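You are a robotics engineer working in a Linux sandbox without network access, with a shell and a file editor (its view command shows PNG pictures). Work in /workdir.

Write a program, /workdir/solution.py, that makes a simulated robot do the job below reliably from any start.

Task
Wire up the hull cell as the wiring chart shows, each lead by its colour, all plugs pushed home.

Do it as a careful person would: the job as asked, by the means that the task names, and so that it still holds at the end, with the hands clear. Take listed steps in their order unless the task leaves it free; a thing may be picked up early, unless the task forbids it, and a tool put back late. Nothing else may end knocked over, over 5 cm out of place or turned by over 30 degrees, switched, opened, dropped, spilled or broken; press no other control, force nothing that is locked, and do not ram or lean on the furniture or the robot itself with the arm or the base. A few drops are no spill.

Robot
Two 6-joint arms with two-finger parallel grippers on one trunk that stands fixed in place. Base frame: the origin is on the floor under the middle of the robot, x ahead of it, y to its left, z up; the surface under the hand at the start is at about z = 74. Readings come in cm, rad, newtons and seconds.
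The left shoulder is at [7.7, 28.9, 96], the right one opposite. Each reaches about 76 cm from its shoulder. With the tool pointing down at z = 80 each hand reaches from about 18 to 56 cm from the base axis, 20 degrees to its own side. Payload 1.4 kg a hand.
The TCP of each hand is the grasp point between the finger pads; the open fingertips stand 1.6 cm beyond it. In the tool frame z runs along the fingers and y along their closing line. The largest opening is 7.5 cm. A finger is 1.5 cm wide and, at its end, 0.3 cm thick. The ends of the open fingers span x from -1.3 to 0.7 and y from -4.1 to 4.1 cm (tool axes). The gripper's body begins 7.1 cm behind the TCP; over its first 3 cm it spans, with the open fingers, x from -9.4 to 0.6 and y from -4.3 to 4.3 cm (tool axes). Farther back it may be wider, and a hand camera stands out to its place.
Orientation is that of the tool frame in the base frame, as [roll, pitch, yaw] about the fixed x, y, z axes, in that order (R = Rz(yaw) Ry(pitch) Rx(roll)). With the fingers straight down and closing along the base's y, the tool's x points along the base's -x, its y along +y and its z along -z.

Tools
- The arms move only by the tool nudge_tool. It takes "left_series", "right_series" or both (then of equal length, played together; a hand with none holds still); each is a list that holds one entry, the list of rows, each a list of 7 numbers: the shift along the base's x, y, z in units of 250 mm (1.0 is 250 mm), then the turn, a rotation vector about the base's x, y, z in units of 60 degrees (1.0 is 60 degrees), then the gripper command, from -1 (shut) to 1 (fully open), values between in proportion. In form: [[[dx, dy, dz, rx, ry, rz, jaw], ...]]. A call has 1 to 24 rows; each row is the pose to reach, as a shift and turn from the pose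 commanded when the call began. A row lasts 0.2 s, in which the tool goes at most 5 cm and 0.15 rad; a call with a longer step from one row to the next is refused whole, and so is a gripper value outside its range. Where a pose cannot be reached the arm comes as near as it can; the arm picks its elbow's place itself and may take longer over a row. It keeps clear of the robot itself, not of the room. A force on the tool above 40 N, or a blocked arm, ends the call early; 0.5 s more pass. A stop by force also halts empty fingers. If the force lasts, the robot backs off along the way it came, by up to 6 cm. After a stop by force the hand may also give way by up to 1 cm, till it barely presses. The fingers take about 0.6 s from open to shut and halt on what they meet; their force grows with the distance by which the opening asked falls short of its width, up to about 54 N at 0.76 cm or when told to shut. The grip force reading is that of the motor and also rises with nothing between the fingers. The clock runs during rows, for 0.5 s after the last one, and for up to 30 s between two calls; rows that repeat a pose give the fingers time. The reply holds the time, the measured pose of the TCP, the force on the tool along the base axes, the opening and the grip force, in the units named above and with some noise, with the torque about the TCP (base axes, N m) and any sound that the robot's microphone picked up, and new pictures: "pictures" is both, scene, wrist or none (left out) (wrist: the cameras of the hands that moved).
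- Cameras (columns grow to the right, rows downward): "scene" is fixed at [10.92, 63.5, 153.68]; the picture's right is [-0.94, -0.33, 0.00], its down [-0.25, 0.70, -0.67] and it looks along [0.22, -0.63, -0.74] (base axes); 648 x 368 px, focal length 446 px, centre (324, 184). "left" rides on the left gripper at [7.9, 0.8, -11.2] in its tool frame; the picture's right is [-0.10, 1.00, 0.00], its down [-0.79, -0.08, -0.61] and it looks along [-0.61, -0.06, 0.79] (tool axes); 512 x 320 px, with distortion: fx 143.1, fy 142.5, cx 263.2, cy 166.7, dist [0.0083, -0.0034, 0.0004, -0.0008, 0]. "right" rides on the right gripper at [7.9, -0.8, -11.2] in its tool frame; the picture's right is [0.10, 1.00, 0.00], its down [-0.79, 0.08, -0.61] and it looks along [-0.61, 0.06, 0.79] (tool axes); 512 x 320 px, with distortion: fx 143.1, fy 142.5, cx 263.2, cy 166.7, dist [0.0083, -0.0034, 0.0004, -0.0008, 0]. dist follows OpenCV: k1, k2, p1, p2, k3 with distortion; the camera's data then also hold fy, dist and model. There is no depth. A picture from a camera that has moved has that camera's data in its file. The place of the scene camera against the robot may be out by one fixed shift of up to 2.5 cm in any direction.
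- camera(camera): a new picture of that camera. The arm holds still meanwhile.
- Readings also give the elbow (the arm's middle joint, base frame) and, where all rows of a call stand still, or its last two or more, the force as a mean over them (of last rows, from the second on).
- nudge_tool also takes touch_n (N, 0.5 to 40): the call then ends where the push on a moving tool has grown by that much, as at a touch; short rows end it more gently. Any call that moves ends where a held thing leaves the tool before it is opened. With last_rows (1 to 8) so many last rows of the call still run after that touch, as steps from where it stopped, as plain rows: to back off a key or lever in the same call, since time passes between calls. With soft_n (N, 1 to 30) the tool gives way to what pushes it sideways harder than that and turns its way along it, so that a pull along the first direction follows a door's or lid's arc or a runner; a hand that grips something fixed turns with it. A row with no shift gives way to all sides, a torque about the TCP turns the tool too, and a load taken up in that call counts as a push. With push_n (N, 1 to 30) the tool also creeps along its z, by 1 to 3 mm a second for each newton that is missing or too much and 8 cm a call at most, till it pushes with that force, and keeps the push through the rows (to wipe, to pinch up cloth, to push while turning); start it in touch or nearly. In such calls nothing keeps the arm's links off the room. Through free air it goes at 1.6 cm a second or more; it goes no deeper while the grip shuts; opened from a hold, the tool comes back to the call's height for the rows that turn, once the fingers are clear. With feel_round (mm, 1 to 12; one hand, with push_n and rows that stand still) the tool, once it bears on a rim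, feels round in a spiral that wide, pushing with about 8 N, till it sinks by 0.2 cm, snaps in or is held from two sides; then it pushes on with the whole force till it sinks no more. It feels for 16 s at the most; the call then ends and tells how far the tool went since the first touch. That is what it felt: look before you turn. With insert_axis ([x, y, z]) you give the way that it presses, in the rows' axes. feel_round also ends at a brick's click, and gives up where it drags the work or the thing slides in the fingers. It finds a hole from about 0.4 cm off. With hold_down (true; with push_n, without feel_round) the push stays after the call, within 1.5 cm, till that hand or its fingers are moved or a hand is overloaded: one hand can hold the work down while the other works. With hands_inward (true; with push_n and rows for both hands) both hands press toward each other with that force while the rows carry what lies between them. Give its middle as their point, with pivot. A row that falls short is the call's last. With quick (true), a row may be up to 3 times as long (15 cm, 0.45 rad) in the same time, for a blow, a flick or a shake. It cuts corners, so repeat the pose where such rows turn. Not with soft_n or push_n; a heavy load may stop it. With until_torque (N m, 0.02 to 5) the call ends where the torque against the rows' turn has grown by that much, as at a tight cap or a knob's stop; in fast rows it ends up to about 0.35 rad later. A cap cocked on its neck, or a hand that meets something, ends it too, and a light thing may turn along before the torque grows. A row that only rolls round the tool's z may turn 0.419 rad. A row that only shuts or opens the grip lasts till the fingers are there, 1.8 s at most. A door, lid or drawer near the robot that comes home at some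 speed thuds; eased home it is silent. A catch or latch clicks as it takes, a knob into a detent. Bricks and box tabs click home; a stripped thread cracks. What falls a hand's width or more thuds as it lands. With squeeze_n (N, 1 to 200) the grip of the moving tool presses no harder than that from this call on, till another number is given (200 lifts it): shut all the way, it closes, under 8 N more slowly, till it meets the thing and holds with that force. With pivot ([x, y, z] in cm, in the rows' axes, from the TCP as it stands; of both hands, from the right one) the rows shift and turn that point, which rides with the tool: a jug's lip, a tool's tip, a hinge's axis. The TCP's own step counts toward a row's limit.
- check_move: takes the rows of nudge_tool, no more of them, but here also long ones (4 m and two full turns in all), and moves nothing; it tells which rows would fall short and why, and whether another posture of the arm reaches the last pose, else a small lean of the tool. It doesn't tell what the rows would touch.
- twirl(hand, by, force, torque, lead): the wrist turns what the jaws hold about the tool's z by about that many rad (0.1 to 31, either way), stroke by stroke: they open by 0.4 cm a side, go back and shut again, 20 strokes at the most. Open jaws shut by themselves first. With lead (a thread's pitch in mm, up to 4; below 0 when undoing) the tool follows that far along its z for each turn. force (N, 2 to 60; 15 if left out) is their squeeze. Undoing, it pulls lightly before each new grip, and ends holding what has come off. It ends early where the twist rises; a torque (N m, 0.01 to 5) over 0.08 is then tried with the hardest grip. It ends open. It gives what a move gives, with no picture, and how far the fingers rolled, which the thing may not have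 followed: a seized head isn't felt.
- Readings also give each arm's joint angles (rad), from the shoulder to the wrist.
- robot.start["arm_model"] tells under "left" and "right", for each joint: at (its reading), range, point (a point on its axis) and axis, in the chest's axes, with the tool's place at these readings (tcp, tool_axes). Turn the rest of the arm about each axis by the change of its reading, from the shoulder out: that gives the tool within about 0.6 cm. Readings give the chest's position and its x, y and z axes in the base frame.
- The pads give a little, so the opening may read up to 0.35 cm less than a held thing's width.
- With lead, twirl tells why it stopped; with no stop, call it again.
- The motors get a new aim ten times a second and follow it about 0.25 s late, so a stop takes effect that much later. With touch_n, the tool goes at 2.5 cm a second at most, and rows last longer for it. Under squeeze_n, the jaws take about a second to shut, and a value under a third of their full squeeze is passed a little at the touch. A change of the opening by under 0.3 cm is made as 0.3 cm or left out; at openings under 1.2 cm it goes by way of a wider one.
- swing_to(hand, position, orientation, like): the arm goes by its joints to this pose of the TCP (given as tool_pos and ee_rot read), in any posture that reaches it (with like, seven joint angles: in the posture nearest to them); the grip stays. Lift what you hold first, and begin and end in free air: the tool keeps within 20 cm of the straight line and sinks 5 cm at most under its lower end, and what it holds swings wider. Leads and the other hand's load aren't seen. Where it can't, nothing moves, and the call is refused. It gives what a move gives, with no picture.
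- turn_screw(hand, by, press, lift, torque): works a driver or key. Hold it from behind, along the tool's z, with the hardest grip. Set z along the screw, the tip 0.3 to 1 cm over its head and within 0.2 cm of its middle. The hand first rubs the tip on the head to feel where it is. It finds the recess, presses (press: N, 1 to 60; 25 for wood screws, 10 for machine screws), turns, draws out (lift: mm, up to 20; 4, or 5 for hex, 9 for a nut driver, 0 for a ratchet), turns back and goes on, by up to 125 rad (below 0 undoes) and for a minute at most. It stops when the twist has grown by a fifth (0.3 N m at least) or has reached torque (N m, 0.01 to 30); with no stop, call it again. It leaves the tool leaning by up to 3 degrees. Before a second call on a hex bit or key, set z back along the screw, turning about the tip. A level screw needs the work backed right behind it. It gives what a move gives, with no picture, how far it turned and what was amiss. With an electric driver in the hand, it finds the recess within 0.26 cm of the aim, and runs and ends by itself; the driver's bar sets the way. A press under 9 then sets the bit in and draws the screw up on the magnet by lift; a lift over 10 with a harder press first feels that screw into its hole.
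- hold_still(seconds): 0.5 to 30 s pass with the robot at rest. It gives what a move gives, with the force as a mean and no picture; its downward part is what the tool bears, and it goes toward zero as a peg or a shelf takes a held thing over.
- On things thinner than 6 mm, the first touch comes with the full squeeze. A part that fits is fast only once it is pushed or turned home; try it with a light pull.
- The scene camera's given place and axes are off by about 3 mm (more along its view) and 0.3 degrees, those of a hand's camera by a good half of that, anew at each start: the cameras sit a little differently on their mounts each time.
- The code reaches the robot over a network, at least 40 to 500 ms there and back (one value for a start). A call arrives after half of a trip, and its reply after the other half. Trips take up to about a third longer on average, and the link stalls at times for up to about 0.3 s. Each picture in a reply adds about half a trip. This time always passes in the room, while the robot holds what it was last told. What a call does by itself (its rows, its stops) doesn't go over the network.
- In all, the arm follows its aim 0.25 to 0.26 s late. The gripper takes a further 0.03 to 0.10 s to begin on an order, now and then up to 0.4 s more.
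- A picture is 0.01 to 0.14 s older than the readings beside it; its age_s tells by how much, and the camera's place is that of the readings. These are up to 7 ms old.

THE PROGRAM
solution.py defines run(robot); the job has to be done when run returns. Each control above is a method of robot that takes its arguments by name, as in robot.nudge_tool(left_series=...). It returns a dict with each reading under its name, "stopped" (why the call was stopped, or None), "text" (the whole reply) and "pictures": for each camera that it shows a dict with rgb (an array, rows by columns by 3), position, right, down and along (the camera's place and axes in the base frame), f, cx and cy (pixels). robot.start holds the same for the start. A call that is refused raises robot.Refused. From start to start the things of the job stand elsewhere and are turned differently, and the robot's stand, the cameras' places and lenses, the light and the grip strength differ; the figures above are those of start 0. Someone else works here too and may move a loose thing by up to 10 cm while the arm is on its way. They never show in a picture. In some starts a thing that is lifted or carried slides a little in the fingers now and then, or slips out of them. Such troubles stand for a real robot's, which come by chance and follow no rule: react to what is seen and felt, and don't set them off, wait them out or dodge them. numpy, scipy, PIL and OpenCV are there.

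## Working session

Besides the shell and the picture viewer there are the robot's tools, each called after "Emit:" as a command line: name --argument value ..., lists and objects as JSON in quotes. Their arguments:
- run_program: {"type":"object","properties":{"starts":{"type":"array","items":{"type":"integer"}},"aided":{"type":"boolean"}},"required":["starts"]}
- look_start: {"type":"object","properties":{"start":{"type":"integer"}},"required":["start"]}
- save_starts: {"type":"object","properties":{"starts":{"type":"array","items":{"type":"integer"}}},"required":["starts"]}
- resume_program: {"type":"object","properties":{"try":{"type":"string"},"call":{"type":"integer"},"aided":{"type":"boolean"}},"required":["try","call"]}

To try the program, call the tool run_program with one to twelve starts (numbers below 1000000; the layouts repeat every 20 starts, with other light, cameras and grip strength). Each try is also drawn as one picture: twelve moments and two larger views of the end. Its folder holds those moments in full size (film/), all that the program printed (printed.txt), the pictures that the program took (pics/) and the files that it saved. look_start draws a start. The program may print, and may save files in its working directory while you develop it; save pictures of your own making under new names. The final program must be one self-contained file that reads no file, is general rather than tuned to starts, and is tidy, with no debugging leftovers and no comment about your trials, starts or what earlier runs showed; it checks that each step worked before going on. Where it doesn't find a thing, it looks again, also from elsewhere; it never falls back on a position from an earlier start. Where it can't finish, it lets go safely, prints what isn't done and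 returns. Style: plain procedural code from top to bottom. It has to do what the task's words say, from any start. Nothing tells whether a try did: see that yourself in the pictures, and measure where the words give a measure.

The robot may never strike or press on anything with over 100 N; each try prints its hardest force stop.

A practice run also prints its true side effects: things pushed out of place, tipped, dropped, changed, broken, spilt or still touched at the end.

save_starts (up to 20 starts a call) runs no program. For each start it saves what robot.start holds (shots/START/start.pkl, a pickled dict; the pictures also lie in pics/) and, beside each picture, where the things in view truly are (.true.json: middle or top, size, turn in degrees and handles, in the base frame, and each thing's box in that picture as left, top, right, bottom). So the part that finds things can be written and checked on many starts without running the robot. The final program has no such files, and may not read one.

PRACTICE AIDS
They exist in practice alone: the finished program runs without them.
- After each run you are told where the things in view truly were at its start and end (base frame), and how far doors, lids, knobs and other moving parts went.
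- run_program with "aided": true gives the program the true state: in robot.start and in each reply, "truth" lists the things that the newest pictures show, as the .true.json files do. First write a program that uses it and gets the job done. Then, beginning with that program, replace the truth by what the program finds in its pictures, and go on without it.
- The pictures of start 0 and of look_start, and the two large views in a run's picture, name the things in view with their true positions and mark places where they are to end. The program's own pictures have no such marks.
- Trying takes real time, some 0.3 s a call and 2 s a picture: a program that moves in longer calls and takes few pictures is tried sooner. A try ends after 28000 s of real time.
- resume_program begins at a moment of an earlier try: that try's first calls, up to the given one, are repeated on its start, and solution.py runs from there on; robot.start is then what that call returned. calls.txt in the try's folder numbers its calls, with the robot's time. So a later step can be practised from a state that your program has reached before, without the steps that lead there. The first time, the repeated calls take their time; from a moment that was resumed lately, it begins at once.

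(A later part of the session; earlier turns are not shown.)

```bash
cd /workdir; cat parts/h_plan.py parts/i_pick.py
```

```text
# ---------------------------------------------------------------- choosing what to do next

def new_grip(skew, tilt, lean, firm=False, back=False, high=0.0):
    """A way to take a plug. The closing fingers take out the skew; only a firm grip serves for plugging in."""
    return {"skew": skew * DEG, "tilt": tilt * DEG, "lean": lean * DEG, "firm": firm, "back": back, "high": high,
            "opening": 3.0 + abs(skew) / 25, "bite": 0.9 if firm else 0.0,
            "cost": (skew / 25) ** 2 + abs(lean) / 10 + (0 if firm else abs(tilt) / 40 + high)}


def firm_grips():
    return [new_grip(skew, 46, lean, True) for skew in (0, 12, -12, 25, -25) for lean in (0, 15, -15)]


def shifting_grips():
    return [new_grip(skew, tilt, lean, False, back, high)
            for skew in (0, 20, -20, 40, -40) for tilt in (0, 20, -15, -30, 40) for lean in (0, 15, -15, 30, -30)
            for back in (False, True) for high in ((0, 0.55) if lean == 0 else (0,))]


def grasp_pose(plug, grip):
    """The tool's pose with the fingertips astride the plug, and the plug's pose in the tool once they shut."""
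    spot, yaw = carry(plug, (-grip["bite"], 0, 0)), heading(plug) + grip["skew"]
    facing = yaw + np.pi * grip["back"]
    tool = hand_pose((0, 0, 0), facing, grip["tilt"], grip["lean"])
    tool = shifted(tool, spot - carry(tool, (-0.3, 0, 1.0)))
    lowest = carry(tool, np.vstack(finger_shape(2 * HALF)))[:, 2].min()
    leaning = turn((0, 0, facing)) @ turn((grip["lean"], 0, 0))
    tool = shifted(tool, leaning[:, 2] * (spot[2] - HALF + grip["high"] - lowest) / leaning[2, 2])
    taken = pose(spot, leaning @ turn((0, 0, yaw - facing)) @ turn((0, -np.arcsin(plug[2, 0]), 0)))
    return tool, inverse(tool) @ taken @ pose((grip["bite"], 0, 0))


def lifted(tool, height, ahead=0.0):
    """The tool's pose moved up and forward within the plane between the fingers."""
    onward = np.cross(tool[:3, 1], (0, 0, 1))
    onward /= np.linalg.norm(onward)
    return shifted(tool, ahead * onward + height * np.cross(onward, tool[:3, 1]))


def can_stand(job, hand, tools, gap, margin=0.7):
    """Whether the hand can take all these poses with ease and without touching anything."""
    boxes, joints = obstacles(job, hand)[:-1], None
    if any(clearance(tool, hand_points(gap), boxes) < margin for tool in tools):
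        return False
    for tool in tools:
        joints = joints_for(job, hand, tool, joints, 0.06)
        if joints is None or joints[2] < 0.35 or deck_gap(job, hand, joints) < 1:
            return False
    return True


def hover_pose(job, hand, plug, grip):
    """A pose from which the camera looks closely and steeply down on the plug; or None."""
    for share in (0.3, 0.65, 1):
        tool = lifted(grasp_pose(plug, dict(grip, tilt=share * grip["tilt"]))[0], 8, 2)
        if can_stand(job, hand, [tool], grip["opening"]):
            return tool
    return None


def other_things(plug, points):
    """How much there is of anything but the plug's own lead at each point, from 0 to 1; nan where it is hidden."""
    view = plug["view"]
    pixels = pixels_of(view, points)
    tone = np.max([sample(view["tone"][colour], pixels, np.nan) for colour in CHART if colour != plug["colour"]], axis=0)
    return np.where(outside(view["covers"], pixels) > 1, tone, np.nan)


def clutter(job, plug, grip):
    """How much of other things lies where the fingertips come down: up to 1 for cords, more for another plug."""
    x, y, _ = carry(plug["pose"], (-grip["bite"], 0, 0))
    frame = flat_pose(x, y, TABLE + 0.4, heading(plug["pose"]) + grip["skew"])
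    zone = np.array(list(itertools.product(np.linspace(-1.5, 1.0, 8), np.linspace(0.9, grip["opening"] / 2 + 0.4, 6), [0])))
    worst = max(np.nan_to_num(other_things(plug, carry(frame, zone * (1, side, 1)))).mean() for side in (1, -1))
    swept = (frame, (-2.2, -grip["opening"] / 2 - 0.9, -1), (1.7, grip["opening"] / 2 + 0.9, 1))
    axis = np.linspace((-BODY - SLEEVE, 0, 0), (BODY + PIN, 0, 0), 10)
    near = sum(box_distance(carry(other["pose"], axis), swept).min() < 0 for other in job["loose"]
               if other["colour"] != plug["colour"])
    return min(3 * worst, 1) * (0.3 if grip["high"] else 1) + 0.6 * near


def likeness(grip, other):
    """How much alike two grips are, from 0 to 1."""
    steps = {"skew": 25 * DEG, "lean": 15 * DEG, "tilt": 60 * DEG, "high": 0.55}
    return max(1 - sum(abs(grip[key] - other[key]) / step for key, step in steps.items()), 0)


def choose_grip(job, hand, plug, grips, margin=0.7):
    """The cheapest of the grips that the hand can manage, as a step; or None."""
    misses = [miss for miss in job["misses"] if miss["hand"] == hand and not miss["socket"] and is_same(miss["plug"], plug)]
    kinds = {(grip["skew"], grip["high"]): grip for grip in grips}
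    mess = {kind: clutter(job, plug, grip) if "view" in plug else 0 for kind, grip in kinds.items()}
    costs = [grip["cost"] + 5 * mess[grip["skew"], grip["high"]]
             + sum(1 + 2 * likeness(miss["grip"], grip) for miss in misses if miss["grip"]["firm"] == grip["firm"])
             for grip in grips]
    for k in np.argsort(costs, kind="stable"):
        tool = grasp_pose(plug["pose"], grips[k])[0]
        if can_stand(job, hand, [tool, lifted(tool, 5)], grips[k]["opening"], margin):
            hover = hover_pose(job, hand, plug["pose"], grips[k])
            if hover is not None:
                return {"cost": costs[k], "hand": hand, "plug": plug, "grip": grips[k], "hover": hover, "socket": None}
    return None


def socket_cost(job, hand, socket):
    """How awkward it is for the hand to push a plug into the socket; None if it can't."""
    held = grasp_pose(flat_pose(0, 0, TABLE + HALF, 0), firm_grips()[0])[1]
    joints = None
    for place in ((-6.5, 0, 3), (-2.1, 0, -2), (1, 0, 0)):
        joints = joints_for(job, hand, seated_pose(job, socket) @ pose(place) @ inverse(held), joints, 0.1)
        if joints is None or joints[2] < 0.7:
            return None
    return 3 * max(1.3 - joints[2], 0) + 1.5 * sum((miss["hand"], miss["socket"]) == (hand, socket) for miss in job["misses"])


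def socket_costs(job, colour):
    costs = {(hand, socket): socket_cost(job, hand, socket) for hand in HANDS for socket in free_sockets(job, colour)}
    return {key: cost for key, cost in costs.items() if cost is not None}


def crowding(job, plug, socket):
    """How near to the loops of the finished leads the lead's other plug will come to lie."""
    others = [other for other in job["loose"] if other["colour"] == plug["colour"] and other is not plug]
    span = [seated_pose(job, taken)[1, 3] for taken in job["plugged"]]
    if not others or not span:
        return 0
    y, reach = seated_pose(job, socket)[1, 3], LEAD_LENGTH[plug["colour"]] - 6
    end = np.clip(others[0]["pose"][1, 3], y - reach, y + reach)
    return np.clip(8 - max(end - max(span), min(span) - end), 0, 12) / 5


def shove_risk(job, plug, spot, share):
    """How far the stiff cord may push the lead's other plug out of bounds when this one is carried to spot.

    That plug goes forward by up to the given share of what the two come nearer.
    """
    colour = plug["colour"]
    if anchor_of(job, colour) is not None:
        return 0
    behind = plug["pose"] @ flat_pose(-LEAD_LENGTH[colour], 0, 0, np.pi)
    others = [other["pose"] for other in job["loose"] if other["colour"] == colour and not is_same(other, plug)]
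    other = min(others, key=lambda other: distance_between(other, behind), default=behind)
    push = share * max(distance_between(plug["pose"], other) - np.linalg.norm((spot - other[:3, 3])[:2]), 0)
    x, y, _ = carry(other, (push, 0, 0))
    return np.clip(max(max(job["edges"][0], 17) + 3 - x, job["edges"][1] + 3 - y, y - job["span"][1] - 6), 0, push)


def plugging_steps(job, plug, sockets, margin=0.7):
    """For each hand the best way to take the plug straight to a socket; sockets holds what each costs."""
    steps, natural = [], free_sockets(job, plug["colour"])[0 if plug["pose"][1, 0] > 0 else -1]
    for hand in HANDS:
        costs = [(cost + 2.5 * (socket != natural), socket) for (by, socket), cost in sockets.items() if by == hand]
        step = choose_grip(job, hand, plug, firm_grips(), margin) if costs else None
        if step:
            steps.append(dict(step, socket=min(costs)[1], cost=step["cost"] + min(costs)[0], grip_cost=step["cost"]))
    return steps


def steps_for(job, plug, sockets):
    """The ways to plug it in or, where it can't be gripped well as it lies, to shift it first.

    A step without a hand stands for drawing it out by its cord.
    """
    steps = plugging_steps(job, plug, sockets)
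    best = min(steps, key=lambda step: step["grip_cost"], default={"cost": 0, "grip_cost": np.inf})
    lead = job["leads"][plug["colour"]]
    price = 2.5 + lead["shifts"]
    if best["grip_cost"] > price:
        price += max(best["cost"] - best["grip_cost"], 0)
        shifts = [choose_grip(job, hand, plug, shifting_grips()) for hand in HANDS]
        steps += [dict(step, cost=step["cost"] + price) for step in shifts if step]
        if lead["tugs"] < 6:
            steps.append({"cost": price + 2.9 + 1.5 * lead["tugs"], "hand": None, "plug": plug, "socket": None})
    return [dict(step, sockets=sockets) for step in steps]


def clearing_steps(job, step):
    """The ways to shift a plug that would lie under the step's socket or be buried by the lead's loop."""
    colour, steps = step["plug"]["colour"], []
    for plug in job["loose"] if step["socket"] else []:
        buried = plug["colour"] != colour and loop_gap(job, colour, plug["pose"]) < 4.5
        tries = sum(is_same(miss["plug"], plug) for miss in job["misses"]) + job["leads"][plug["colour"]]["shifts"]
        if plug is not step["plug"] and (buried or is_under(job, plug["pose"], step["socket"])) and tries < 4:
            steps += steps_for(job, plug, {})
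    return steps


def loop_gap(job, colour, frame):
    """How far a plug lies from where the lead's loop will rest on the table once it is plugged in."""
    angles = np.linspace(0, np.pi, 21)[:, None]
    left, right = (carry(socket_pose(job["state"], socket), (-7 - 12 * np.sin(angles)) * (1, 0, 0)) for socket in CHART[colour])
    return np.linalg.norm((left + (right - left) * (1 - np.cos(angles)) / 2 - frame[:3, 3])[:, :2], axis=1).min()


def is_under(job, frame, socket):
    ahead, side, _ = carry(inverse(socket_pose(job["state"], socket)), frame[:3, 3])
    return ahead > -9 and abs(side) < 5


def anchor_of(job, colour):
    """Where the cord leaves the lead's other plug if that is plugged in, or None."""
    taken = [socket for socket in CHART[colour] if socket in job["plugged"]]
    return carry(seated_pose(job, taken[0]), (-BODY - SLEEVE - 2, 0, 0)) if taken else None


def tether(job, colour):
    """The spot where the lead is held fast, or None, and how far its loose plug can go from there."""
    anchor, caught = anchor_of(job, colour), job["leads"][colour]["caught"]
    if anchor is None or caught is None:
        return anchor, LEAD_LENGTH[colour]
    return caught, LEAD_LENGTH[colour] + 4 - np.linalg.norm(caught - anchor)


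def place_cost(job, plug, frame):
    """How poor a spot frame is for the plug: far off, crowded, or where a loop will come to lie."""
    colour, move = plug["colour"], frame[:3, 3] - plug["pose"][:3, 3]
    anchor, length = tether(job, colour)
    if anchor is not None and np.linalg.norm(carry(frame, (-6, 0, 0)) - anchor) > length - 9:
        return np.inf
    if np.linalg.norm(move) < 4 or any(is_under(job, frame, socket) for socket in SOCKETS):
        return np.inf
    patch = np.stack(np.meshgrid(np.linspace(-3, 3, 9), np.linspace(-3, 3, 9), -0.4), -1).reshape(-1, 3)
    cost = 20 * np.nan_to_num(other_things(plug, carry(frame, patch)), nan=0.05).mean()
    cost += 4 * shove_risk(job, plug, frame[:3, 3], 1)
    if anchor is not None:    # a slack cord bends and pushes the plug about
        cost += max(length - 11 - np.linalg.norm(frame[:3, 3] - anchor), 0) / 5
    cord = np.linspace(carry(frame, (2, 0, 0)), carry(plug["pose"], (-18, 0, 0)), 12)
    cost += sum(max(5 - np.linalg.norm(cord - other["pose"][:3, 3], axis=1).min(), 0) for other in job["loose"] if other is not plug)
    for other in CHART:
        if other != colour and (job["order"].index(other) < job["order"].index(colour) or anchor_of(job, other) is not None):
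            cost += np.clip(8 - loop_gap(job, other, frame), 0, 8) / 1.5
    return cost + (np.linalg.norm(move) + max(-move @ plug["pose"][:3, 0], 0) + 2 * max(move[0], 0)) / 10


def sprung_back(job, plug, frame):
    """The pose that a cord which is fast at its other end gives the plug when that is let go at frame."""
    anchor = tether(job, plug["colour"])[0]
    pulls = [] if anchor is None else [np.arctan2(*(frame[:3, 3] - anchor)[1::-1]), heading(plug["pose"])]
    return frame @ flat_pose(0, 0, 0, 0.3 * sum(wrapped(pull - heading(frame)) for pull in pulls))


def place_for(job, step):
    """The tool's pose for laying the plug on a clear spot, if possible one where it can be gripped firmly."""
    hand, plug, grip = step["hand"], step["plug"], step["grip"]
    sockets, places, best = socket_costs(job, plug["colour"]), [], (np.inf, None)
    (near, right), (low, high) = job["edges"], job["span"]
    ys = np.arange(max(right + 6, low - 7), min(high, max(33, plug["pose"][1, 3])), 3)
    for x, y in itertools.product(np.arange(max(near + 5, 24), 49, 3), ys):
        for swing in (0, 30, -30, 60, -60, 90, -90) if abs(y - plug["pose"][1, 3]) < 27 else ():
            frame = flat_pose(x, y, TABLE + HALF, heading(plug["pose"]) + swing * DEG)
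            places.append((place_cost(job, plug, frame) + abs(swing) / 90, frame))
    for cost, frame in sorted(places, key=lambda place: place[0])[:400]:
        tool = grasp_pose(frame @ flat_pose(0, 0, 0, -grip["skew"]), grip)[0]
        if cost < best[0] and can_stand(job, hand, [tool, lifted(tool, 7)], grip["opening"], 1.5):
            steps = plugging_steps(job, {"colour": plug["colour"], "pose": sprung_back(job, plug, frame)}, sockets, 2.5)
            cost += min([0.5 * step["grip_cost"] for step in steps], default=3 + abs(frame[0, 3] - 33) / 5)
            best = min(best, (cost, tool), key=lambda entry: entry[0])
    if best[1] is None:
        raise Trouble("there is no place for the plug")
    return best[1]


def leads_in_order(job):
    """The unfinished leads. One that is begun comes first; one that keeps failing has to wait."""
    def rank(colour):
        return sum(miss["plug"]["colour"] == colour for miss in job["misses"]) // 5, len(free_sockets(job, colour))

    return sorted((colour for colour in job["order"] if free_sockets(job, colour)), key=rank)


def is_cornered(job, plug):
    """Whether the plug lies so near a device, the deck or the edge that moving its cord might take it out of reach."""
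    spot, tries = plug["pose"][:3, 3], sum(is_same(miss["plug"], plug) for miss in job["misses"])
    room = min(spot[0] - max(job["edges"][0] - 1, 15), *(box_distance(spot, box) for box in device_boxes(job)))
    return tries < 3 and room < 6


def best_step(job, plug, sockets):
    """The best thing to do with a plug, counting what becomes of the lead's other plug; as a list of one or none.

    Of a lead that is caught under a device, the short end has to wait.
    """
    caught = job["leads"][plug["colour"]]["caught"]
    waits = caught is not None and anchor_of(job, plug["colour"]) is None and np.linalg.norm(plug["pose"][:3, 3] - caught) < 16
    steps = [] if waits else steps_for(job, plug, sockets)
    for step in steps:
        step["cost"] += 10 * max(0.7 - plug["share"], 0) + (crowding(job, plug, step["socket"]) if step["socket"] else 1)
        if step["socket"]:
            step["cost"] += min(shove_risk(job, plug, carry(seated_pose(job, step["socket"]), (-9, 0, 0)), 0.6), 4)
    return sorted(steps, key=lambda step: step["cost"])[:1]


def plan(job):
    """The next step: a plug, a hand, a grip and, unless it is only to be shifted, a socket. None if there is none.

    A lead of which only one plug can be gripped is hoisted by that one, which brings the other into the open.
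    """
    for colour in leads_in_order(job):
        sockets = socket_costs(job, colour)
        steps = [step for plug in job["loose"] if plug["colour"] == colour for step in best_step(job, plug, sockets)]
        handy = [step for step in steps if step["hand"]]
        if steps:
            best = min([step for step in handy if is_cornered(job, step["plug"])] or handy or steps, key=lambda step: step["cost"])
            best["hoist"] = len(handy) < 2 and anchor_of(job, colour) is None and job["leads"][colour]["caught"] is None
            return min(clearing_steps(job, best), key=lambda step: step["cost"], default=best)
    return None


# ---------------------------------------------------------------- picking a plug up and putting it down

def touch_down(job, hand, tool):
    """Lower the fingertips gently from just above till they rest on the table."""
    arm = job["arms"][hand]
    joints = joints_for(job, hand, tool, arm["joints"], 0)
    if joints is None:
        raise Trouble("a pose is out of reach")
    with contextlib.suppress(Trouble):    # a stop means that they are there
        shake(job, hand, joints + arm["droop"], 17, 14)


def hover(job, step):
    hand = step["hand"]
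    park(job, OTHER[hand])
    job["arms"][hand]["opening"] = step["grip"]["opening"]
    if distance_between(tool_pose(job, hand), step["hover"]) > 4:
        rise(job, hand)
    travel(job, hand, step["hover"])


def go_to_plug(job, step):
    """See the plug from close by. Returns the step as it is best done then, or None if the plug isn't there."""
    hand, plug = step["hand"], step["plug"]
    hover(job, step)
    forget(job, plug)
    found = [other for other in note_plugs(job, look(job, hand)) if other["colour"] == plug["colour"]]
    if not any(is_same(other, plug) for other in found):
        job["decoys"].append(plug)
    near = min(found, key=lambda other: other["range"], default=None)
    if near is None or near["range"] > CLOSE:
        return None
    steps = steps_for(job, near, step["sockets"])
    best = min(steps, key=lambda step: step["cost"] + 1.5 * (step["hand"] != hand), default=None)
    if best is None or best["hand"] != hand:
        raise Trouble("this hand can't take the plug well")
    return best


def see_lying(job, hand, plug):
    """The plug's pose as seen with the fingertips just above it."""
    view = without_shadows(look(job, hand))
    shifts = itertools.product([0], np.arange(-0.9, 0.91, 0.3), np.arange(-0.6, 0.61, 0.3))
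    start = best_start(view, plug["colour"], plug["pose"], shifts, view["covers"])
    close = fit_plug(view, plug["colour"], start, plug["doubt"] + doubt(0.1, 0.3, 0.25, 0.02, 0.02, 0.03), view["covers"])
    note("close", close and (close["share"], (inverse(plug["pose"]) @ close["pose"])[:3, 3], close["pose"][:3, 3]))
    if close is None or close["share"] < 0.35:
        forget(job, plug)
        raise Trouble("the plug isn't where it was")
    return close["pose"]


def take_hold(job, hand, colour, grip, tail):
    """Note that the hand holds a lead: by its plug, or by the cord with that much of it beyond the fingers."""
    anchor, length = tether(job, colour)
    job["arms"][hand]["held"] = {"colour": colour, "grip": grip, "anchor": anchor, "tail": tail,
                                 "range": length - 4 - tail, "from": tool_pose(job, hand)}
    job["leads"][colour]["looks"], job["views"] = 0, []


def pick(job, step):
    """Take the plug that the hand hovers over, and lift it."""
    hand, plug, grip = step["hand"], step["plug"], step["grip"]
    arm, tool = job["arms"][hand], grasp_pose(plug["pose"], grip)[0]
    above = 2.0 + grip["opening"] / 2 * abs(np.sin(grip["lean"]))
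    arm["opening"] = grip["opening"]
    travel(job, hand, lifted(tool, 5))
    slide(job, hand, lifted(tool, above + 0.2))
    tool, held = grasp_pose(see_lying(job, hand, plug), grip)
    settle(job, hand, lifted(tool, above), 0.3)
    touch_down(job, hand, lifted(tool, 0.0 if grip["high"] else -0.25))
    error = difference(tool, tool_pose(job, hand))[:3]
    forget(job, plug)
    set_fingers(job, hand, 0, 10)    # gently first, since a hard pinch on two plugs flicks one away
    say("gently", arm["gap"], job["reply"][hand + "_grip_force"])
    if arm["gap"] < 2.2:
        set_fingers(job, hand, 0)
    say("gripped", error, arm["gap"], job["reply"][hand + "_grip_force"])
    if not 1.0 < arm["gap"] < (1.46 if grip["firm"] else 1.75 if grip["lean"] else 1.5):
        set_fingers(job, hand, grip["opening"])
        raise Trouble("the fingers didn't shut on the plug alone")
    take_hold(job, hand, plug["colour"], held @ pose(error @ (tool @ held)[:3, :3] * (1, 0, 0.7)), 0)
    rise(job, hand, 83 if grip["firm"] else 81)
    check_hold(job, hand)


def check_hold(job, hand):
    arm = job["arms"][hand]
    if arm["gap"] < 0.9 and not arm["held"]["tail"]:
        raise Trouble("the plug has slipped out")


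def see_held(job, view):
    """Measure how the held plug sits in the fingers."""
    held = job["arms"][view["hand"]]["held"]
    frame, fits = view["tool"] @ held["grip"], []
    start = best_start(view, held["colour"], frame, [(0, 0, lift) for lift in np.arange(-0.9, 0.61, 0.15)], [])
    across = 0.01 if held["colour"] == "black" else 0.06    # black doesn't show against the fingers
    for pitch in np.array([0, 8, -8, 16, -16]) * DEG:
        fit = fit_plug(view, held["colour"], start @ pose((0, 0, 0), turn((0, pitch, 0))), doubt(0.1, across, 0.2, 0.02, 0.015, 0.01), [])
        if fit:
            fits.append((fit["share"] - abs(pitch), fit["pose"]))
    if not fits:
        raise Trouble("the held plug is not to be seen")
    change = inverse(frame) @ max(fits, key=lambda fit: fit[0])[1]
    say("held", np.array([fit[0] for fit in fits]), change[:3, 3], turn_vector(change[:3, :3]) / DEG)
    held["grip"] = held["grip"] @ change


def put_down(job, hand, tool):
    """Lay what is held on the table with the hand at this pose."""
    arm = job["arms"][hand]
    travel(job, hand, lifted(tool, 5))
    check_hold(job, hand)
    slide(job, hand, lifted(tool, 1.8))
    touch_down(job, hand, lifted(tool, 0.1))
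    set_fingers(job, hand, 3.2)
    expect_plug(job, arm["held"]["colour"], tool[:3, 3])
    arm["held"] = None
    slide(job, hand, lifted(tool, 9))
    note_plugs(job, look(job, hand))
```

```bash
cd /workdir; cat parts/i_tug.py parts/j_insert.py parts/k_run.py
```

```text
# ---------------------------------------------------------------- drawing a plug out by its cord

def find_caught(job):
    """Note of each lead that runs under a device, whose feet hold it there, where its shorter end comes out."""
    for (plug, other), box in itertools.product(itertools.permutations(job["loose"], 2), device_boxes(job)):
        line = np.linspace(plug["pose"][:3, 3], other["pose"][:3, 3], 60)
        depth = box_distance(line + (0, 0, 4), box)
        if plug["colour"] == other["colour"] and depth.min() < -1.7 and 0 < depth.argmin() < 20:
            job["leads"][plug["colour"]]["caught"] = line[np.argmax(depth < 0)]
            say("CAUGHT", plug["colour"], job["leads"][plug["colour"]]["caught"], depth.min())


def draw_through(job, hand):
    """Draw the slack of a caught lead through to the held end. Pulling steeply upward leaves the device standing."""
    held, tool = job["arms"][hand]["held"], tool_pose(job, hand)
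    lead, (spot, length) = job["leads"][held["colour"]], tether(job, held["colour"])
    if lead["caught"] is not None and spot is not None and not lead["drawn"]:
        loosen_device(job, min(DEVICES, key=lambda device: np.linalg.norm(device_pose(job["state"], device)[:3, 3] - spot)), 1, 5 * DEG)
        way = np.array([-0.54, 0.1 * np.sign(tool[1, 3] - spot[1]), 0.83])
        slide(job, hand, pose(spot + (length + 3) * way, tool[:3, :3]))    # the arm gives by about 3 cm
        say("DRAWN", tool_pose(job, hand)[:3, 3], length, job["reply"][hand + "_ft_force"])
        check_hold(job, hand)
        lead["drawn"] = True


def hanging_pose(job, hand, socket):
    """A pose of the hand from which the held lead hangs freely over a clear spot, a good way off the socket."""
    colour, shoulder = job["arms"][hand]["held"]["colour"], job["arms"][hand]["points"][0]

    def cost(frame):
        loops = sum(max(7 - loop_gap(job, other, frame), 0) for other in CHART if anchor_of(job, other) is not None)
        plugs = sum(max(9 - distance_between(frame, plug["pose"]), 0) for plug in job["loose"] if plug["colour"] != colour)
        slack = abs(LEAD_LENGTH[colour] - 4 - distance_between(frame, seated_pose(job, socket)))
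        return loops + plugs + slack / 3 + abs(frame[0, 3] - 30) / 2 + 10 * any(is_under(job, frame, other) for other in SOCKETS)

    ys = np.arange(job["edges"][1] + 9, min(job["span"][1], 30), 3)
    frames = sorted((flat_pose(x, y, TABLE, 0) for x in (27, 30, 33) for y in ys), key=cost)
    for frame, tilt in itertools.product(frames, (90, 70, 110)):
        yaw = np.arctan2(*(frame[:3, 3] - shoulder)[1::-1])
        tool = hand_pose(carry(frame @ flat_pose(0, 0, 0, yaw), (3, 0, LEAD_LENGTH[colour] + 7)), yaw, tilt * DEG)
        if can_stand(job, hand, [tool], 2 * HALF):
            return tool, frame[:3, 3]
    raise Trouble("there is no room to lift the lead")


def hoist(job, hand, socket):
    """Lift the held plug till the lead's other plug leaves the table; on the way to the socket it is let down again."""
    with contextlib.suppress(Trouble):    # the other plug can still be drawn out by its cord
        tool, spot = hanging_pose(job, hand, socket)
        say("HOIST", spot, tool[:3, 3])
        travel(job, hand, tool)
        take_in(job, job["robot"].hold_still(seconds=2))
        expect_plug(job, job["arms"][hand]["held"]["colour"], spot)
        job["loose"] = [plug for plug in job["loose"] if plug["colour"] != job["arms"][hand]["held"]["colour"]]
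    check_hold(job, hand)


def toward(stretch, spot):
    """The stretch of cord, turned to point along the cord toward spot."""
    backward = carry(inverse(stretch["pose"]), spot)[0] < 0
    return dict(stretch, pose=stretch["pose"] @ flat_pose(0, 0, 0, np.pi * backward))


def other_end(job, colour, plug):
    """Where the lead's other end is, or else the middle of the table."""
    others = [other["pose"][:3, 3] for other in job["loose"] if other["colour"] == colour and other is not plug]
    return next(spot for spot in (anchor_of(job, colour), *others, np.array([35, 0, TABLE])) if spot is not None)


def cord_end(stretches, start):
    """Where a plug that is not to be seen probably lies: beyond where its cord from start was last seen."""
    last = max(stretches, key=lambda stretch: np.linalg.norm(stretch["pose"][:3, 3] - start))
    return carry(toward(last, start)["pose"], (-10, 0, 0))


def cord_step(job, stretches, end):
    """The best way to take hold of the cord not far from its end; or None."""
    grips, steps = [grip for grip in shifting_grips() if not grip["skew"] and not grip["high"] and abs(grip["lean"]) < 20 * DEG], []
    spots = [plug["pose"][:3, 3] for plug in job["loose"]] + [end]
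    for stretch in sorted(stretches, key=lambda stretch: np.linalg.norm(stretch["pose"][:3, 3] - end)):
        tail, *gaps = (np.linalg.norm(stretch["pose"][:3, 3] - spot) for spot in [end] + spots)
        fresh = all(distance_between(stretch["pose"], step["plug"]["pose"]) > 1.4 for step in steps)
        if tail < 32 and min(gaps) > 5.5 and fresh:
            choices = [choose_grip(job, hand, toward(stretch, end), grips, 1.5) for hand in HANDS]
            steps += [dict(step, cost=step["cost"] + tail / 3) for step in choices if step]
    return min(steps, key=lambda step: step["cost"], default=None)


def trailing(start, goal, end):
    """The pose in which the plug at end comes to lie when its cord is drawn from start to goal."""
    tail = np.linalg.norm(end - start)
    for spot in np.linspace(start, goal, 12):
        end = spot + (end - spot) * min(tail / np.linalg.norm(end - spot), 1)
    return flat_pose(*end[:2], TABLE + HALF, np.arctan2(*(end - goal)[1::-1]))


def cord_place(job, step, end):
    """The tool's pose to which the cord is to be drawn, and where that leaves its plug."""
    start, colour, places = step["plug"]["pose"][:3, 3], step["plug"]["colour"], []
    (anchor, length), tail, (near, right) = tether(job, colour), np.linalg.norm(end - start), job["edges"]
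    for x, y in itertools.product(np.arange(max(near + 5, 24), 49, 3), np.arange(right + 6, min(job["span"][1], 33), 3)):
        move = np.array([x - start[0], y - start[1], 0])
        frame, lying = shifted(step["plug"]["pose"], move), trailing(start, start + move, end)
        slack = anchor is None or np.linalg.norm(start + move - anchor) < max(
            length - 6 - 1.3 * tail, np.linalg.norm(start - anchor))
        if slack and move @ (end - start) < 0 and np.linalg.norm(move) < 28 and np.linalg.norm(lying[:3, 3] - end) > 4:
            cost = abs(lying[0, 3] - 32) + max(right + 10 - lying[1, 3], lying[1, 3] - 33, 0) + np.linalg.norm(move) / 5
            cost += 3 * sum(is_under(job, place, socket) for place in (frame, lying) for socket in SOCKETS)
            places.append((cost + 3 * shove_risk(job, step["plug"], start + move, 1), frame, lying))
    grips = [dict(step["grip"], lean=share * step["grip"]["lean"], tilt=share * step["grip"]["tilt"]) for share in (0, 0.5, 1)]
    for (_, frame, lying), grip in itertools.product(sorted(places, key=lambda place: place[0]), grips):
        tool = grasp_pose(frame, grip)[0]
        if can_stand(job, step["hand"], [tool, lifted(tool, 7)], step["grip"]["opening"], 1.5):
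            return tool, lying
    raise Trouble("there is no room to draw the cord")


def draw_cord(job, step, end):
    """Grip the cord, draw it to a clear place and lay it down."""
    hand, grip, colour, frame = step["hand"], step["grip"], step["plug"]["colour"], step["plug"]["pose"]
    hover(job, step)
    frames = [stretch["pose"] for stretch in cords_in(job, without_shadows(look(job, hand)), colour)]
    near = min(frames, key=lambda other: distance_between(other, frame), default=None)
    if near is None or distance_between(near, frame) > 3:
        raise Trouble("the cord isn't where it was")
    frame[:3, 3] -= near[:3, 1] * carry(inverse(near), frame[:3, 3])[1]
    (tool, held), (goal, lying) = grasp_pose(frame, grip), cord_place(job, step, end)
    travel(job, hand, lifted(tool, 5))
    settle(job, hand, lifted(tool, 2.8), 0.3)
    touch_down(job, hand, lifted(tool, -0.25))
    set_fingers(job, hand, 0)
    say("cord gripped", job["arms"][hand]["gap"], goal[:2, 3], lying[:2, 3])
    if job["arms"][hand]["gap"] < 0.08:
        set_fingers(job, hand, grip["opening"])
        raise Trouble("the fingers missed the cord")
    take_hold(job, hand, colour, held, 1.3 * np.linalg.norm(end - frame[:3, 3]))
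    job["loose"] = [plug for plug in job["loose"] if plug["colour"] != colour or np.linalg.norm(plug["pose"][:3, 3] - end) > 8]
    rise(job, hand, 80)
    put_down(job, hand, goal)
    expect_plug(job, colour, lying[:3, 3])


def tug(job, colour, plug):
    """Draw a plug into the open that can't be gripped where it lies or, given as None, can't be seen."""
    job["leads"][colour]["tugs"] += 1
    start = other_end(job, colour, plug)
    end = plug["pose"][:3, 3] if plug else GROUND[job["leads"][colour]["chance"].argmax()]
    for share in (0.25, 0.6):
        look_over(job, ground_near(end + share * (start - end)))
        if not plug and not is_missing(job, colour):
            return
        stretches = [stretch for view in job["views"][-8:] for stretch in cords_in(job, view, colour)]
        end = cord_end(stretches, start) if stretches and not plug else end
        step = cord_step(job, stretches, end)
        say("TUG", colour, end, len(stretches), step and (step["hand"], step["plug"]["pose"][:2, 3], step["cost"]))
        if step:
            try:
                draw_cord(job, step, end)
            except Trouble as trouble:
                say("TROUBLE", trouble)
                job["misses"].append(step)
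                free_hand(job, step["hand"])
            return


# ---------------------------------------------------------------- pushing a plug home

# Pitch and yaw about the pin, in degrees, that are tried when a plug wedges in its socket.
TWISTS = [(0, 0), (2.5, 0), (-2.5, 0), (0, 2.2), (0, -2.2), (5, 0), (-5, 0),
          (2.5, 2.2), (2.5, -2.2), (-2.5, -2.2), (-2.5, 2.2), (0, 4.4), (0, -4.4)]


def plugging_pose(job, hand, socket, place, twist=(0, 0)):
    """The tool's pose when the held plug lies along the socket's axis, at place from its seat."""
    tip = pose((BODY + PIN, 0, 0))
    plug = seated_pose(job, socket) @ tip @ pose(place, turn(np.r_[0, twist] * DEG)) @ inverse(tip)
    return plug @ inverse(job["arms"][hand]["held"]["grip"])


def pin_place(job, hand, socket):
    """How far the held plug's pin is from where it is when seated, in the device's axes."""
    plug = inverse(seated_pose(job, socket)) @ tool_pose(job, hand) @ job["arms"][hand]["held"]["grip"]
    return carry(plug, (BODY + PIN, 0, 0)) - (BODY + PIN, 0, 0)


def press(job, hand, socket, place, force, rows=12, twist=(0, 0)):
    """Aim the joints so that with the pin at place they give just that force, and the plug stays straight."""
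    arm = job["arms"][hand]
    joints = joints_for(job, hand, plugging_pose(job, hand, socket, place, twist), arm["joints"], 0)
    if joints is not None:
        tool, slope = jacobian(arm, joints)
        force = seated_pose(job, socket)[:3, :3] @ force
        lever = carry(tool @ arm["held"]["grip"], (BODY, 0, 0)) - tool[:3, 3]
        torque = slope.T @ np.r_[force, np.cross(lever, force)] / 100
        with contextlib.suppress(Trouble):    # a stop only ends this push
            shake(job, hand, joints + arm["droop"] + torque / STIFFNESS, rows, 2)
    check_hold(job, hand)
    return pin_place(job, hand, socket)


def standing_back(job, hand, socket, side, height):
    """The tool's pose with the pin some way before the socket, as far as the robot's deck leaves room."""
    for back in (6.4, 5.5, 4.7, 4.0, 3.4, 2.9):
        tool = plugging_pose(job, hand, socket, (-back, side, height))
        joints = joints_for(job, hand, tool, margin=-0.1)
        if clearance(tool, hand_points(2 * HALF), [SLAB]) > 1.2 and (joints is None or deck_gap(job, hand, joints) > 1.2):
            break
    return tool


def stand_before(job, hand, socket, side, height):
    if distance_between(tool_pose(job, hand), standing_back(job, hand, socket, side, height)) > 2:
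        travel(job, hand, standing_back(job, hand, socket, side, max(height, 3)))
    slide(job, hand, standing_back(job, hand, socket, side, height))
    check_hold(job, hand)


def line_up(job, hand, socket):
    """Bring the pin just before the socket, seeing both in one picture on the way."""
    device, sighted = SOCKETS[socket][0], False
    if np.linalg.norm(pin_place(job, hand, socket)) < 3:
        slide(job, hand, standing_back(job, hand, socket, 0, 0))
    stand_before(job, hand, socket, 0, -0.5)
    for side, height in ((0, -0.5), (7, 7), (-7, 7), (4, 12), (-4, 12), (0, -1.7)):
        with contextlib.suppress(Trouble):    # another place will do
            stand_before(job, hand, socket, side, height)
        check_hold(job, hand)
        view = look(job, hand)
        track_device(job, view, device)
        see_held(job, view)
        sighted |= sockets_seen(view, device) > 1
        say("sighted", side, height, sockets_seen(view, device), np.sqrt(np.diag(job["covariance"])[device_part(device)]) / (1, 1, DEG))
        if sighted and is_known(job, device):
            break
    if not sighted:
        raise Trouble("the socket is not to be seen")
    stand_before(job, hand, socket, 0, -0.5)
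    settle(job, hand, plugging_pose(job, hand, socket, (-PIN - 1.2, 0, -2.0)), 0.5)
    view = look(job, hand)
    see_held(job, view)
    say("lined up", socket in view["sighting"][3], len(view["sighting"][3]))
    settle(job, hand, plugging_pose(job, hand, socket, (-PIN - 1.0, 0, 0)), 0.25)


def likeliest_spot(tried, spread):
    """Where the hole most likely is, given where the pin has stood on the panel."""
    spots = np.array(list(itertools.product(np.arange(-0.7, 0.71, 0.05), repeat=2)))
    chance = np.exp(-0.5 * ((spots / spread) ** 2).sum(1))
    for spot in tried:
        chance *= 1 - 0.9 * np.exp(-0.5 * ((spots - spot) ** 2).sum(1) / 0.15 ** 2)
    return spots[chance.argmax()]


def has_snapped(job):
    return any("snap" in sound for sound in job["sounds"])


def find_hole(job, hand, socket):
    """Rub the pin lightly over the panel till a firmer push makes it sink in.

    Returns how deep the panel's face lies, and whether the pin is in.
    """
    tried, depths, target, lead, face = [], [], np.zeros(2), np.zeros(2), np.inf
    place = press(job, hand, socket, (0.3 - PIN, 0, 0), (1, 0, 0))
    for _ in range(12):
        lead = np.clip(lead + 0.6 * (target - place[1:]), -0.6, 0.6)
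        place = press(job, hand, socket, (place[0] + 0.2, *(target + lead)), (1, 0, 0))
        pushed = press(job, hand, socket, place + (0.2, 0, 0), (12, 0, -3), 8)
        face = min(face, place[0])
        note("rub", target, lead, place, pushed)
        sunk = pushed[0] > min(face + 0.55, np.median(depths or [np.inf]) + 0.3)
        stuck = len(depths) > 1 and min(pushed[0], *depths[-2:]) > face + 0.3 and np.abs(place[1:] - tried[-2]).max() < 0.1
        if sunk or stuck or has_snapped(job):
            say("entered", len(tried), place, pushed)
            return face, True
        tried.append(place[1:])
        depths.append(pushed[0])
        target = likeliest_spot(tried, 0.2)
    return face, False


def push_home(job, hand, socket, face):
    """Push till the plug snaps in. Where it wedges, ease off, turn it a little about the pin and push again.

    Bearing down as well keeps a light device from sliding.
    """
    rounds = [((0, 0), (17, 21, 24))] + [(twist, (24,)) for twist in TWISTS[1:]] + [(twist, (28,)) for twist in TWISTS[:5]]
    place = pin_place(job, hand, socket)
    for twist, forces in rounds:
        if len(forces) == 1:
            place = press(job, hand, socket, place, (4, 0, 0), 7, twist)
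        depth = place[0]
        for force in forces:
            if has_snapped(job):
                return
            depth = press(job, hand, socket, (depth + 0.2, *place[1:]), (force, 0, -10), 6, twist)[0]
            say("push", twist, force, depth - face, "SNAP" * has_snapped(job))
            if not 0.55 < depth - face < 2.4 or has_snapped(job):
                return
        place = np.r_[depth - 0.2, place[1:]]


def draw_out(job, hand, socket, face):
    """Work the pin out of the socket without dragging the device along. Whether it is out."""
    place = pin_place(job, hand, socket)
    for force, twist in itertools.product(((-6, 0, 1.5), (-10, 0, -3)), TWISTS):
        if place[0] < face - 0.3:
            return True
        place = press(job, hand, socket, place - (0.3, 0, 0), force, 7, twist)
        say("pull", twist, force, place[0] - face)
    return False


def plug_in(job, hand, socket):
    """Carry the held plug to the socket, push it home and let go of it."""
    for _ in range(2):
        line_up(job, hand, socket)
        job["sounds"] = []
        face, entered = find_hole(job, hand, socket)
        if entered:
            push_home(job, hand, socket, face)
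        say("snap" if has_snapped(job) else "NO snap", entered)
        place = press(job, hand, socket, pin_place(job, hand, socket) - (0.3, 0, 0), (0, 0, 0), 6)
        slid = max(place[0] - face - PIN - 0.2, 0)
        say("slid", place[0] - face)
        loosen_device(job, SOCKETS[socket][0], 0.1 + slid, (0.7 + 5 * slid + 2 * (not has_snapped(job))) * DEG)
        if has_snapped(job) or not draw_out(job, hand, socket, face):
            job["plugged"].add(socket)
            job["wedged"] |= set() if has_snapped(job) else {socket}
            job["arms"][hand]["held"] = None
            set_fingers(job, hand, 3.0)
            slide(job, hand, shifted(tool_pose(job, hand), seated_pose(job, socket)[:3, :3] @ (-3, 0, 5)))
            return
    raise Trouble("the plug won't go in")


# ---------------------------------------------------------------- the job

def free_hand(job, hand):
    """After a step that failed: lay down what the hand still holds, and lift the hand clear."""
    arm = job["arms"][hand]
    for last in (False, False, True):
        try:
            tool = tool_pose(job, hand)
            if arm["held"] and clearance(tool, hand_points(2 * HALF), device_boxes(job)) < 4:
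                slide(job, hand, shifted(tool, (-5, 0, 1)))
            if arm["held"] and arm["gap"] > 0.9 and not last:
                rise(job, hand, 82)
                put_down(job, hand, arm["held"]["from"])
            elif arm["held"]:
                expect_plug(job, arm["held"]["colour"], tool[:3, 3])
                arm["held"] = None
                set_fingers(job, hand, 3.2)
            rise(job, hand)
            return
        except Trouble as trouble:
            print("While freeing the", hand, "hand:", trouble)


def take_step(job, step):
    hand, colour, socket = step["hand"], step["plug"]["colour"], None
    try:
        closer = go_to_plug(job, step)
        if closer is None:
            return
        step = dict(closer, hoist=step.get("hoist"))
        tell(job, step)
        place = None if step["socket"] else place_for(job, step)
        pick(job, step)
        mark(job, "picked")
        draw_through(job, hand)
        socket = step["socket"]
        if socket:
            if step["hoist"]:
                hoist(job, hand, socket)
            plug_in(job, hand, socket)
            for plug in [plug for plug in job["loose"] if plug["colour"] == colour]:    # the cord has moved it
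                forget(job, plug)
        else:
            job["leads"][colour]["shifts"] += 1
            put_down(job, hand, place)
    except Trouble as trouble:
        say("TROUBLE", trouble)
        job["misses"].append(dict(step, socket=socket))
        free_hand(job, hand)


def check_plugs(job):
    """Look at the plugs in their sockets, and strike out those that are seen not to be there."""
    unseen, empty = set(job["plugged"]), []
    body = np.array(list(itertools.product((-1.3, -0.7, -0.1), (-0.3, 0.3), [0])))
    for (ahead, side), device in itertools.product(((-7, 0), (-9, 7), (-9, -7)), DEVICES):
        if unseen & set(sockets_of(device)):
            frame = device_pose(job["state"], device) @ pose((ahead, side, 14))
            view = look_from(job, hand_for(job, frame[1, 3]), hand_pose(frame[:3, 3], heading(frame), 5 * DEG))
            if view:
                view = without_shadows(dict(view, covers=hand_covers(view)))
                for socket in sorted(unseen):
                    points = carry(seated_pose(job, socket), body)
                    tone = sample(view["tone"][SOCKETS[socket][1]], pixels_of(view, points)).mean()
                    note("check", socket, tone, in_sight(job, view, points, 32).all())
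                    if tone > 0.6 and in_sight(job, view, points, 40).all():
                        unseen.remove(socket)
                    empty += [socket] * bool(tone < 0.4 and in_sight(job, view, points, 28).all())
    job["plugged"] -= {socket for socket in unseen if empty.count(socket) > 1}
    say("checked", unseen, empty)


def take_stock(job):
    """Find all plugs. The leads that lie nearest to the devices are to come first,
    so that cords are drawn over one another as little as may be."""
    find_edges(job)
    for _ in range(18):
        missing = [colour for colour in CHART if is_missing(job, colour)]
        if missing:
            search(job, missing)
    job["order"].sort(key=lambda colour: -np.mean([plug["pose"][0, 3] for plug in job["loose"] if plug["colour"] == colour] or [50]))
    ys = [plug["pose"][1, 3] for plug in job["loose"]] + [socket_pose(job["state"], socket)[1, 3] for socket in SOCKETS]
    xs = [plug["pose"][0, 3] for plug in job["loose"]]
    job["edges"] = [min(job["edges"][0], *xs, 30), min(job["edges"][1], *ys)]
    job["span"] = min(ys), max(ys)    # where the table is known to be free
    find_caught(job)
    for lead in job["leads"].values():
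        lead["looks"] = 0
    say("stock", job["order"], len(job["stations"]), [(p["colour"], p["pose"][:2, 3].round().tolist()) for p in job["loose"]])


def wire_up(job):
    """Plug in lead after lead, searching for a plug wherever one is missing."""
    for _ in range(200):
        mark(job, "step")
        if not leads_in_order(job):
            check_plugs(job)
            if not leads_in_order(job):
                return
        colours = leads_in_order(job)
        missing = [colour for colour in colours if is_missing(job, colour) and job["leads"][colour]["looks"] < 20]
        urgent = colours[0] in missing and job["leads"][colours[0]]["looks"] < 8
        step = None if urgent else plan(job)
        lost = [colour for colour in missing if job["leads"][colour]["looks"] > 5 + 2 * job["leads"][colour]["tugs"]
                and not any(plug["colour"] == colour for plug in job["loose"])]
        if lost:
            tug(job, lost[0], None)
        elif step and step["hand"] is None:
            tug(job, step["plug"]["colour"], step["plug"])
        elif step:
            tell(job, step)
            take_step(job, step)
        elif missing:
            say("search", missing, urgent)
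            search(job, missing[:1] if urgent else missing)
        else:
            return
```

```bash
cd /workdir; cat parts/g_survey.py dev/dbg.py dev/full.py dev/ed.py; cat dev/k.sh dev/n.sh
```

```text
# ---------------------------------------------------------------- getting to know the bench

def rise(job, hand, height=84.0):
    """Lift the hand, slanting away from what stands close by."""
    tool, boxes = tool_pose(job, hand), obstacles(job, hand)
    points, up = hand_points(job["arms"][hand]["opening"]), height - tool[2, 3]
    if up > 1.5:
        goals = [shifted(tool, (slant * up, 0, up)) for slant in (0, 0.4, -0.4, 0.8, -0.8)]
        slide(job, hand, max(goals, key=lambda goal: min(
            [1.5] + [clearance(between(tool, goal, share), points, boxes) for share in (0.3, 0.6, 1)])))


def park(job, hand):
    if SIDE[hand] * tool_pose(job, hand)[1, 3] < 40 or tool_pose(job, hand)[2, 3] < 97:
        rise(job, hand)
        travel(job, hand, hand_pose((27, 44 * SIDE[hand], 101), -20 * DEG * SIDE[hand]))


def look_from(job, hand, goal, search=()):
    """The view from goal, or None if the hand can't get there."""
    try:
        park(job, OTHER[hand])
        rise(job, hand)
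        job["arms"][hand]["opening"] = 7.5
        travel(job, hand, goal)
    except Trouble as trouble:
        note("look_from", trouble)
        return None
    return look(job, hand, search)


def survey(job):
    """Find the devices, and by the sight of their sockets from many postures how the arms truly stand."""
    prior, covariance, sightings = job["state"].copy(), job["covariance"], []
    for hand in HANDS:
        offsets = []
        for x, y, z, yaw, tilt in ((30, 12, 94, 0, 45), (32, -10, 94, -10, 40), (32, 0, 96, -30, 25),
                                   (34, 16, 94, 25, 35), (35, 14, 85, -25, 45), (35, -6, 85, 0, 45),
                                   (32, -14, 88, -55, 40)):
            view = look_from(job, hand, hand_pose((x, y * SIDE[hand], z), yaw * SIDE[hand] * DEG, tilt * DEG), DEVICES)
            if view:
                sightings.append(view["sighting"])
                offsets.append(finger_offset(view))
        offset = np.median([offset for offset in offsets if offset is not None] or [0])
        job["arms"][hand]["mount"] = shifted(job["arms"][hand]["mount"], (0, -offset, 0))
        note("mount", offset, offsets)
    if len(job["found"]) < len(DEVICES):
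        raise Trouble("a device is not to be seen")
    absorb(job, sightings, np.r_[prior[:18], job["state"][18:]], covariance)


def edges_in(job, view):
    """The x and the y at which the light table top gives way to the darker floor, toward the robot and on the right."""
    xs, ys = np.arange(40, 12, -0.5), np.arange(5, -55, -0.5)
    spots = np.stack(np.meshgrid(xs, ys, TABLE, indexing="ij"), -1)[:, :, 0]
    bright = sample(cv2.morphologyEx(view["bright"], cv2.MORPH_CLOSE, np.ones((13, 13))), pixels_of(view, spots))
    bright, edges = np.ma.array(bright, mask=~in_sight(job, view, spots, 70)), []
    for lines, places in ((bright[:, ys > -20].T, xs), (bright[xs > 25], ys)):
        fall = np.r_[np.ma.median(lines[:, 4:] / (lines[:, :-4] + 0.01), axis=0).filled(1), 0]
        first = np.argmax(fall < 0.72)
        edges.append(places[first + 2 + np.argmin(fall[first:first + 5])])
    return edges


def find_edges(job):
    for y in (-12, -18, -6):
        view = look_from(job, "right", hand_pose((31, y, 90), -80 * DEG))
        if view:
            job["edges"] = edges_in(job, view)
            say("edges", job["edges"])
            note_plugs(job, view)
            return


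def is_missing(job, colour):
    return len(free_sockets(job, colour)) > sum(plug["colour"] == colour for plug in job["loose"])


def hand_for(job, y):
    """The hand to look with at y: the one that is at work, if it reaches so far."""
    hand = min(HANDS, key=lambda hand: tool_pose(job, hand)[2, 3])
    return hand if SIDE[hand] * y > -12 else OTHER[hand]


def look_over(job, chance):
    """Look from where most is to be seen of the ground, each spot of which counts by its chance."""
    view, options = dict(job["view"], gap=7.5), []
    chance = chance * np.where(is_on_table(job, GROUND), 1, 0.01)
    for station in itertools.product(range(28, 47, 6), range(-32, 49, 8), (0, 45, -45, 85, -85)):
        tool = hand_pose((*station[:2], 85), station[2] * DEG)
        view.update(tool=tool, camera=tool @ job["arms"][view["hand"]]["mount"])
        gain = chance[in_sight(job, dict(view, covers=hand_covers(view)), GROUND, 30)].sum()
        gain /= 1 + job["stations"][-12:].count(station)
        options += [(gain / (50 + distance_between(tool, tool_pose(job, hand))), station, hand, tool) for hand in HANDS]
    options = (option for option in sorted(options, key=lambda option: -option[0])
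               if can_stand(job, option[2], [option[3]], 7.5, 3))
    for _, station, hand, tool in itertools.islice(options, 4):
        job["stations"].append(station)
        view = look_from(job, hand, tool)
        if view:
            note_plugs(job, view)
            return


def search(job, colours):
    """Take one more look for plugs of these colours."""
    leads = [job["leads"][colour] for colour in colours]
    look_over(job, sum(lead["chance"] / lead["chance"].sum() for lead in leads))
    for lead in leads:
        lead["looks"] += 1


# ---------------------------------------------------------------- debugging
import pickle, time, traceback, sys, copy
np.set_printoptions(precision=2, suppress=True, linewidth=220)
LOG = {"f": None, "n": 0, "replies": [], "job": None, "marks": [], "views": [], "limit": 1500}
def fmt(a): return [("%.2f" % x if isinstance(x, (float, np.floating)) else x) for x in a]
def note(*a):
    if LOG["f"] is None: LOG["f"] = open("notes.txt", "w")
    print("[%d]" % LOG["n"], *fmt(a), file=LOG["f"], flush=True)
def say(*a): note("*", *a)
def loud(*a): say(*a); print("[%d]" % LOG["n"], *fmt(a))
def tell(job, step):
    g = step["grip"]; p = step["plug"]
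    say("STEP", p["colour"], p["pose"][:2, 3], round(heading(p["pose"]) / DEG), step["hand"], step["socket"] or "shift", "skew/tilt/lean", [round(g[k] / DEG) for k in ("skew", "tilt", "lean")], "back" * g["back"], "high" * (g["high"] > 0), "clutter", clutter(job, p, g), "HOIST" * bool(step.get("hoist")), "cost", step["cost"], "share", p["share"], "r", round(p["range"]))
def slim(job):
    j = copy.deepcopy({k: v for k, v in job.items() if k not in ("robot", "reply", "loose", "decoys", "misses", "view", "views")})
    for k in ("loose", "decoys"): j[k] = [dict(p, view=p["view"]["n"]) for p in job[k]]
    j["misses"] = [dict(m, plug=dict(m["plug"], view=None)) for m in job["misses"]]
    return j
def mark(job, name):
    LOG["marks"].append((LOG["n"], name, slim(job))); note("mark", name, "cpu", round(time.process_time()))
    if name == "step" and job["reply"]["time"] > LOG["limit"] and len(job["plugged"]) < 8: raise TimeUp()
class TimeUp(Exception): pass
def seen(job, view):
    view["n"] = LOG["n"]
    LOG["views"].append(dict({k: v for k, v in view.items() if k not in ("tone", "level", "bright", "green")}, job=slim(job), truth=LOG["replies"][-1][2].get("truth")))
class Spy:
    def __init__(self, robot): self.r = robot; self.start = robot.start; self.Refused = robot.Refused; LOG["replies"].append(("start", {}, dict(robot.start)))
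    def __getattr__(self, name):
        def call(**kw):
            r = getattr(self.r, name)(**kw); LOG["n"] += 1
            LOG["replies"].append((name, kw, dict(r)))
            if name == "nudge_tool":
                h = "left" if "left_series" in kw else "right"
                note("   ", h[0], len(kw[h + "_series"][0]), "t", r["time"], r[h + "_tool_pos"], "F", r[h + "_ft_force"], "gap", r[h + "_finger_gap"], r[h + "_grip_force"], r["stopped"] or "", r.get("heard") or "")
            return r
        return call
def dump():
    pickle.dump([(a, b, {k: v for k, v in r.items() if k != "pictures" or a == "start"}) for a, b, r in LOG["replies"]], open("log.pkl", "wb"))
    pickle.dump(LOG["marks"], open("marks.pkl", "wb")); pickle.dump(LOG["views"], open("views.pkl", "wb"))
def revive(job, v):
    w = new_view(job, v["hand"], v["lens"]); w.update({k: v[k] for k in v if k not in ("job",)}); return w
def restore(robot, run, call):
    import glob
    d = glob.glob(f"/workdir/runs/{run}")[0]
    job = [m[2] for m in pickle.load(open(d + "/marks.pkl", "rb")) if m[0] == call][-1]
    LOG["views"] = [v for v in pickle.load(open(d + "/views.pkl", "rb")) if v["n"] <= call]; V = {v["n"]: v for v in LOG["views"]}
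    for p in job["loose"]: p["view"] = without_shadows(revive(job, V[p["view"]]))
    for p in job["decoys"]: p["view"] = {"n": 0}
    job["view"] = revive(job, LOG["views"][-1]); job["robot"] = Spy(robot); LOG["n"] = call; job.setdefault("sounds", []); job.setdefault("wedged", set()); job["views"] = []; job.setdefault("edges", [13, -55]); [l.setdefault(k, d) for l in job["leads"].values() for k, d in (("tugs", 0), ("caught", None), ("drawn", False))]; [a["held"].setdefault("tail", 0) for a in job["arms"].values() if a["held"]]
    if "left_tool_pos" in robot.start: take_in(job, robot.start)
    return job
def brief(job):
    L = open("notes.txt").read().split("\n")
    loud("plugged", len(job["plugged"]), "steps", sum("gripped" in l for l in L), "cpu", round(time.process_time()), [l.split("TROUBLE ")[1][:28] for l in L if "TROUBLE" in l][:8])

def run(robot):
    job = new_job(Spy(robot))
    try:
        survey(job); say("devices", job["state"][18:]); take_stock(job)
        wire_up(job)
        for hand in HANDS: park(job, hand)
    except TimeUp: loud("time is up")
    except Exception: loud(traceback.format_exc()[-600:])
    finally: dump(); brief(job)
def sub(f,a,b):
    import glob
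    f=glob.glob('/workdir/parts/'+f+'*')[0];s=open(f).read();assert s.count(a)==1,(f,a,s.count(a));open(f,'w').write(s.replace(a,b))
#!/bin/bash
# k.sh RUN [from to] : key events
awk -v a=${2:-0} -v b=${3:-9999} '{n=substr($1,2)+0; if(n>=a&&n<=b)print}' /workdir/runs/$1/notes.txt | grep -E '\] \* (STEP|TUG|HOIST|CAUGHT|DRAWN|cord gripped|edges|moved|TROUBLE|search|snap|NO snap|checked|stock)|thud|pop|look_from' | sed -E 's/ +/ /g; s/skew.tilt.lean //; s/ clutter 0.00//; s/\* //; s/ t [0-9.]+//' | cut -c1-120
#!/bin/bash
# n.sh RUN from to
awk -v a=$2 -v b=$3 '{n=substr($1,2)+0; if(n>=a&&n<=b)print}' /workdir/runs/$1/notes.txt | grep -v -E "absorb|\] plug |\] search|\] mark|${4:-\] lag}" | sed -E 's/ +/ /g; s/ t [0-9.]+//; s/stopped in row/STOP/' | cut -c1-${5:-125}
```

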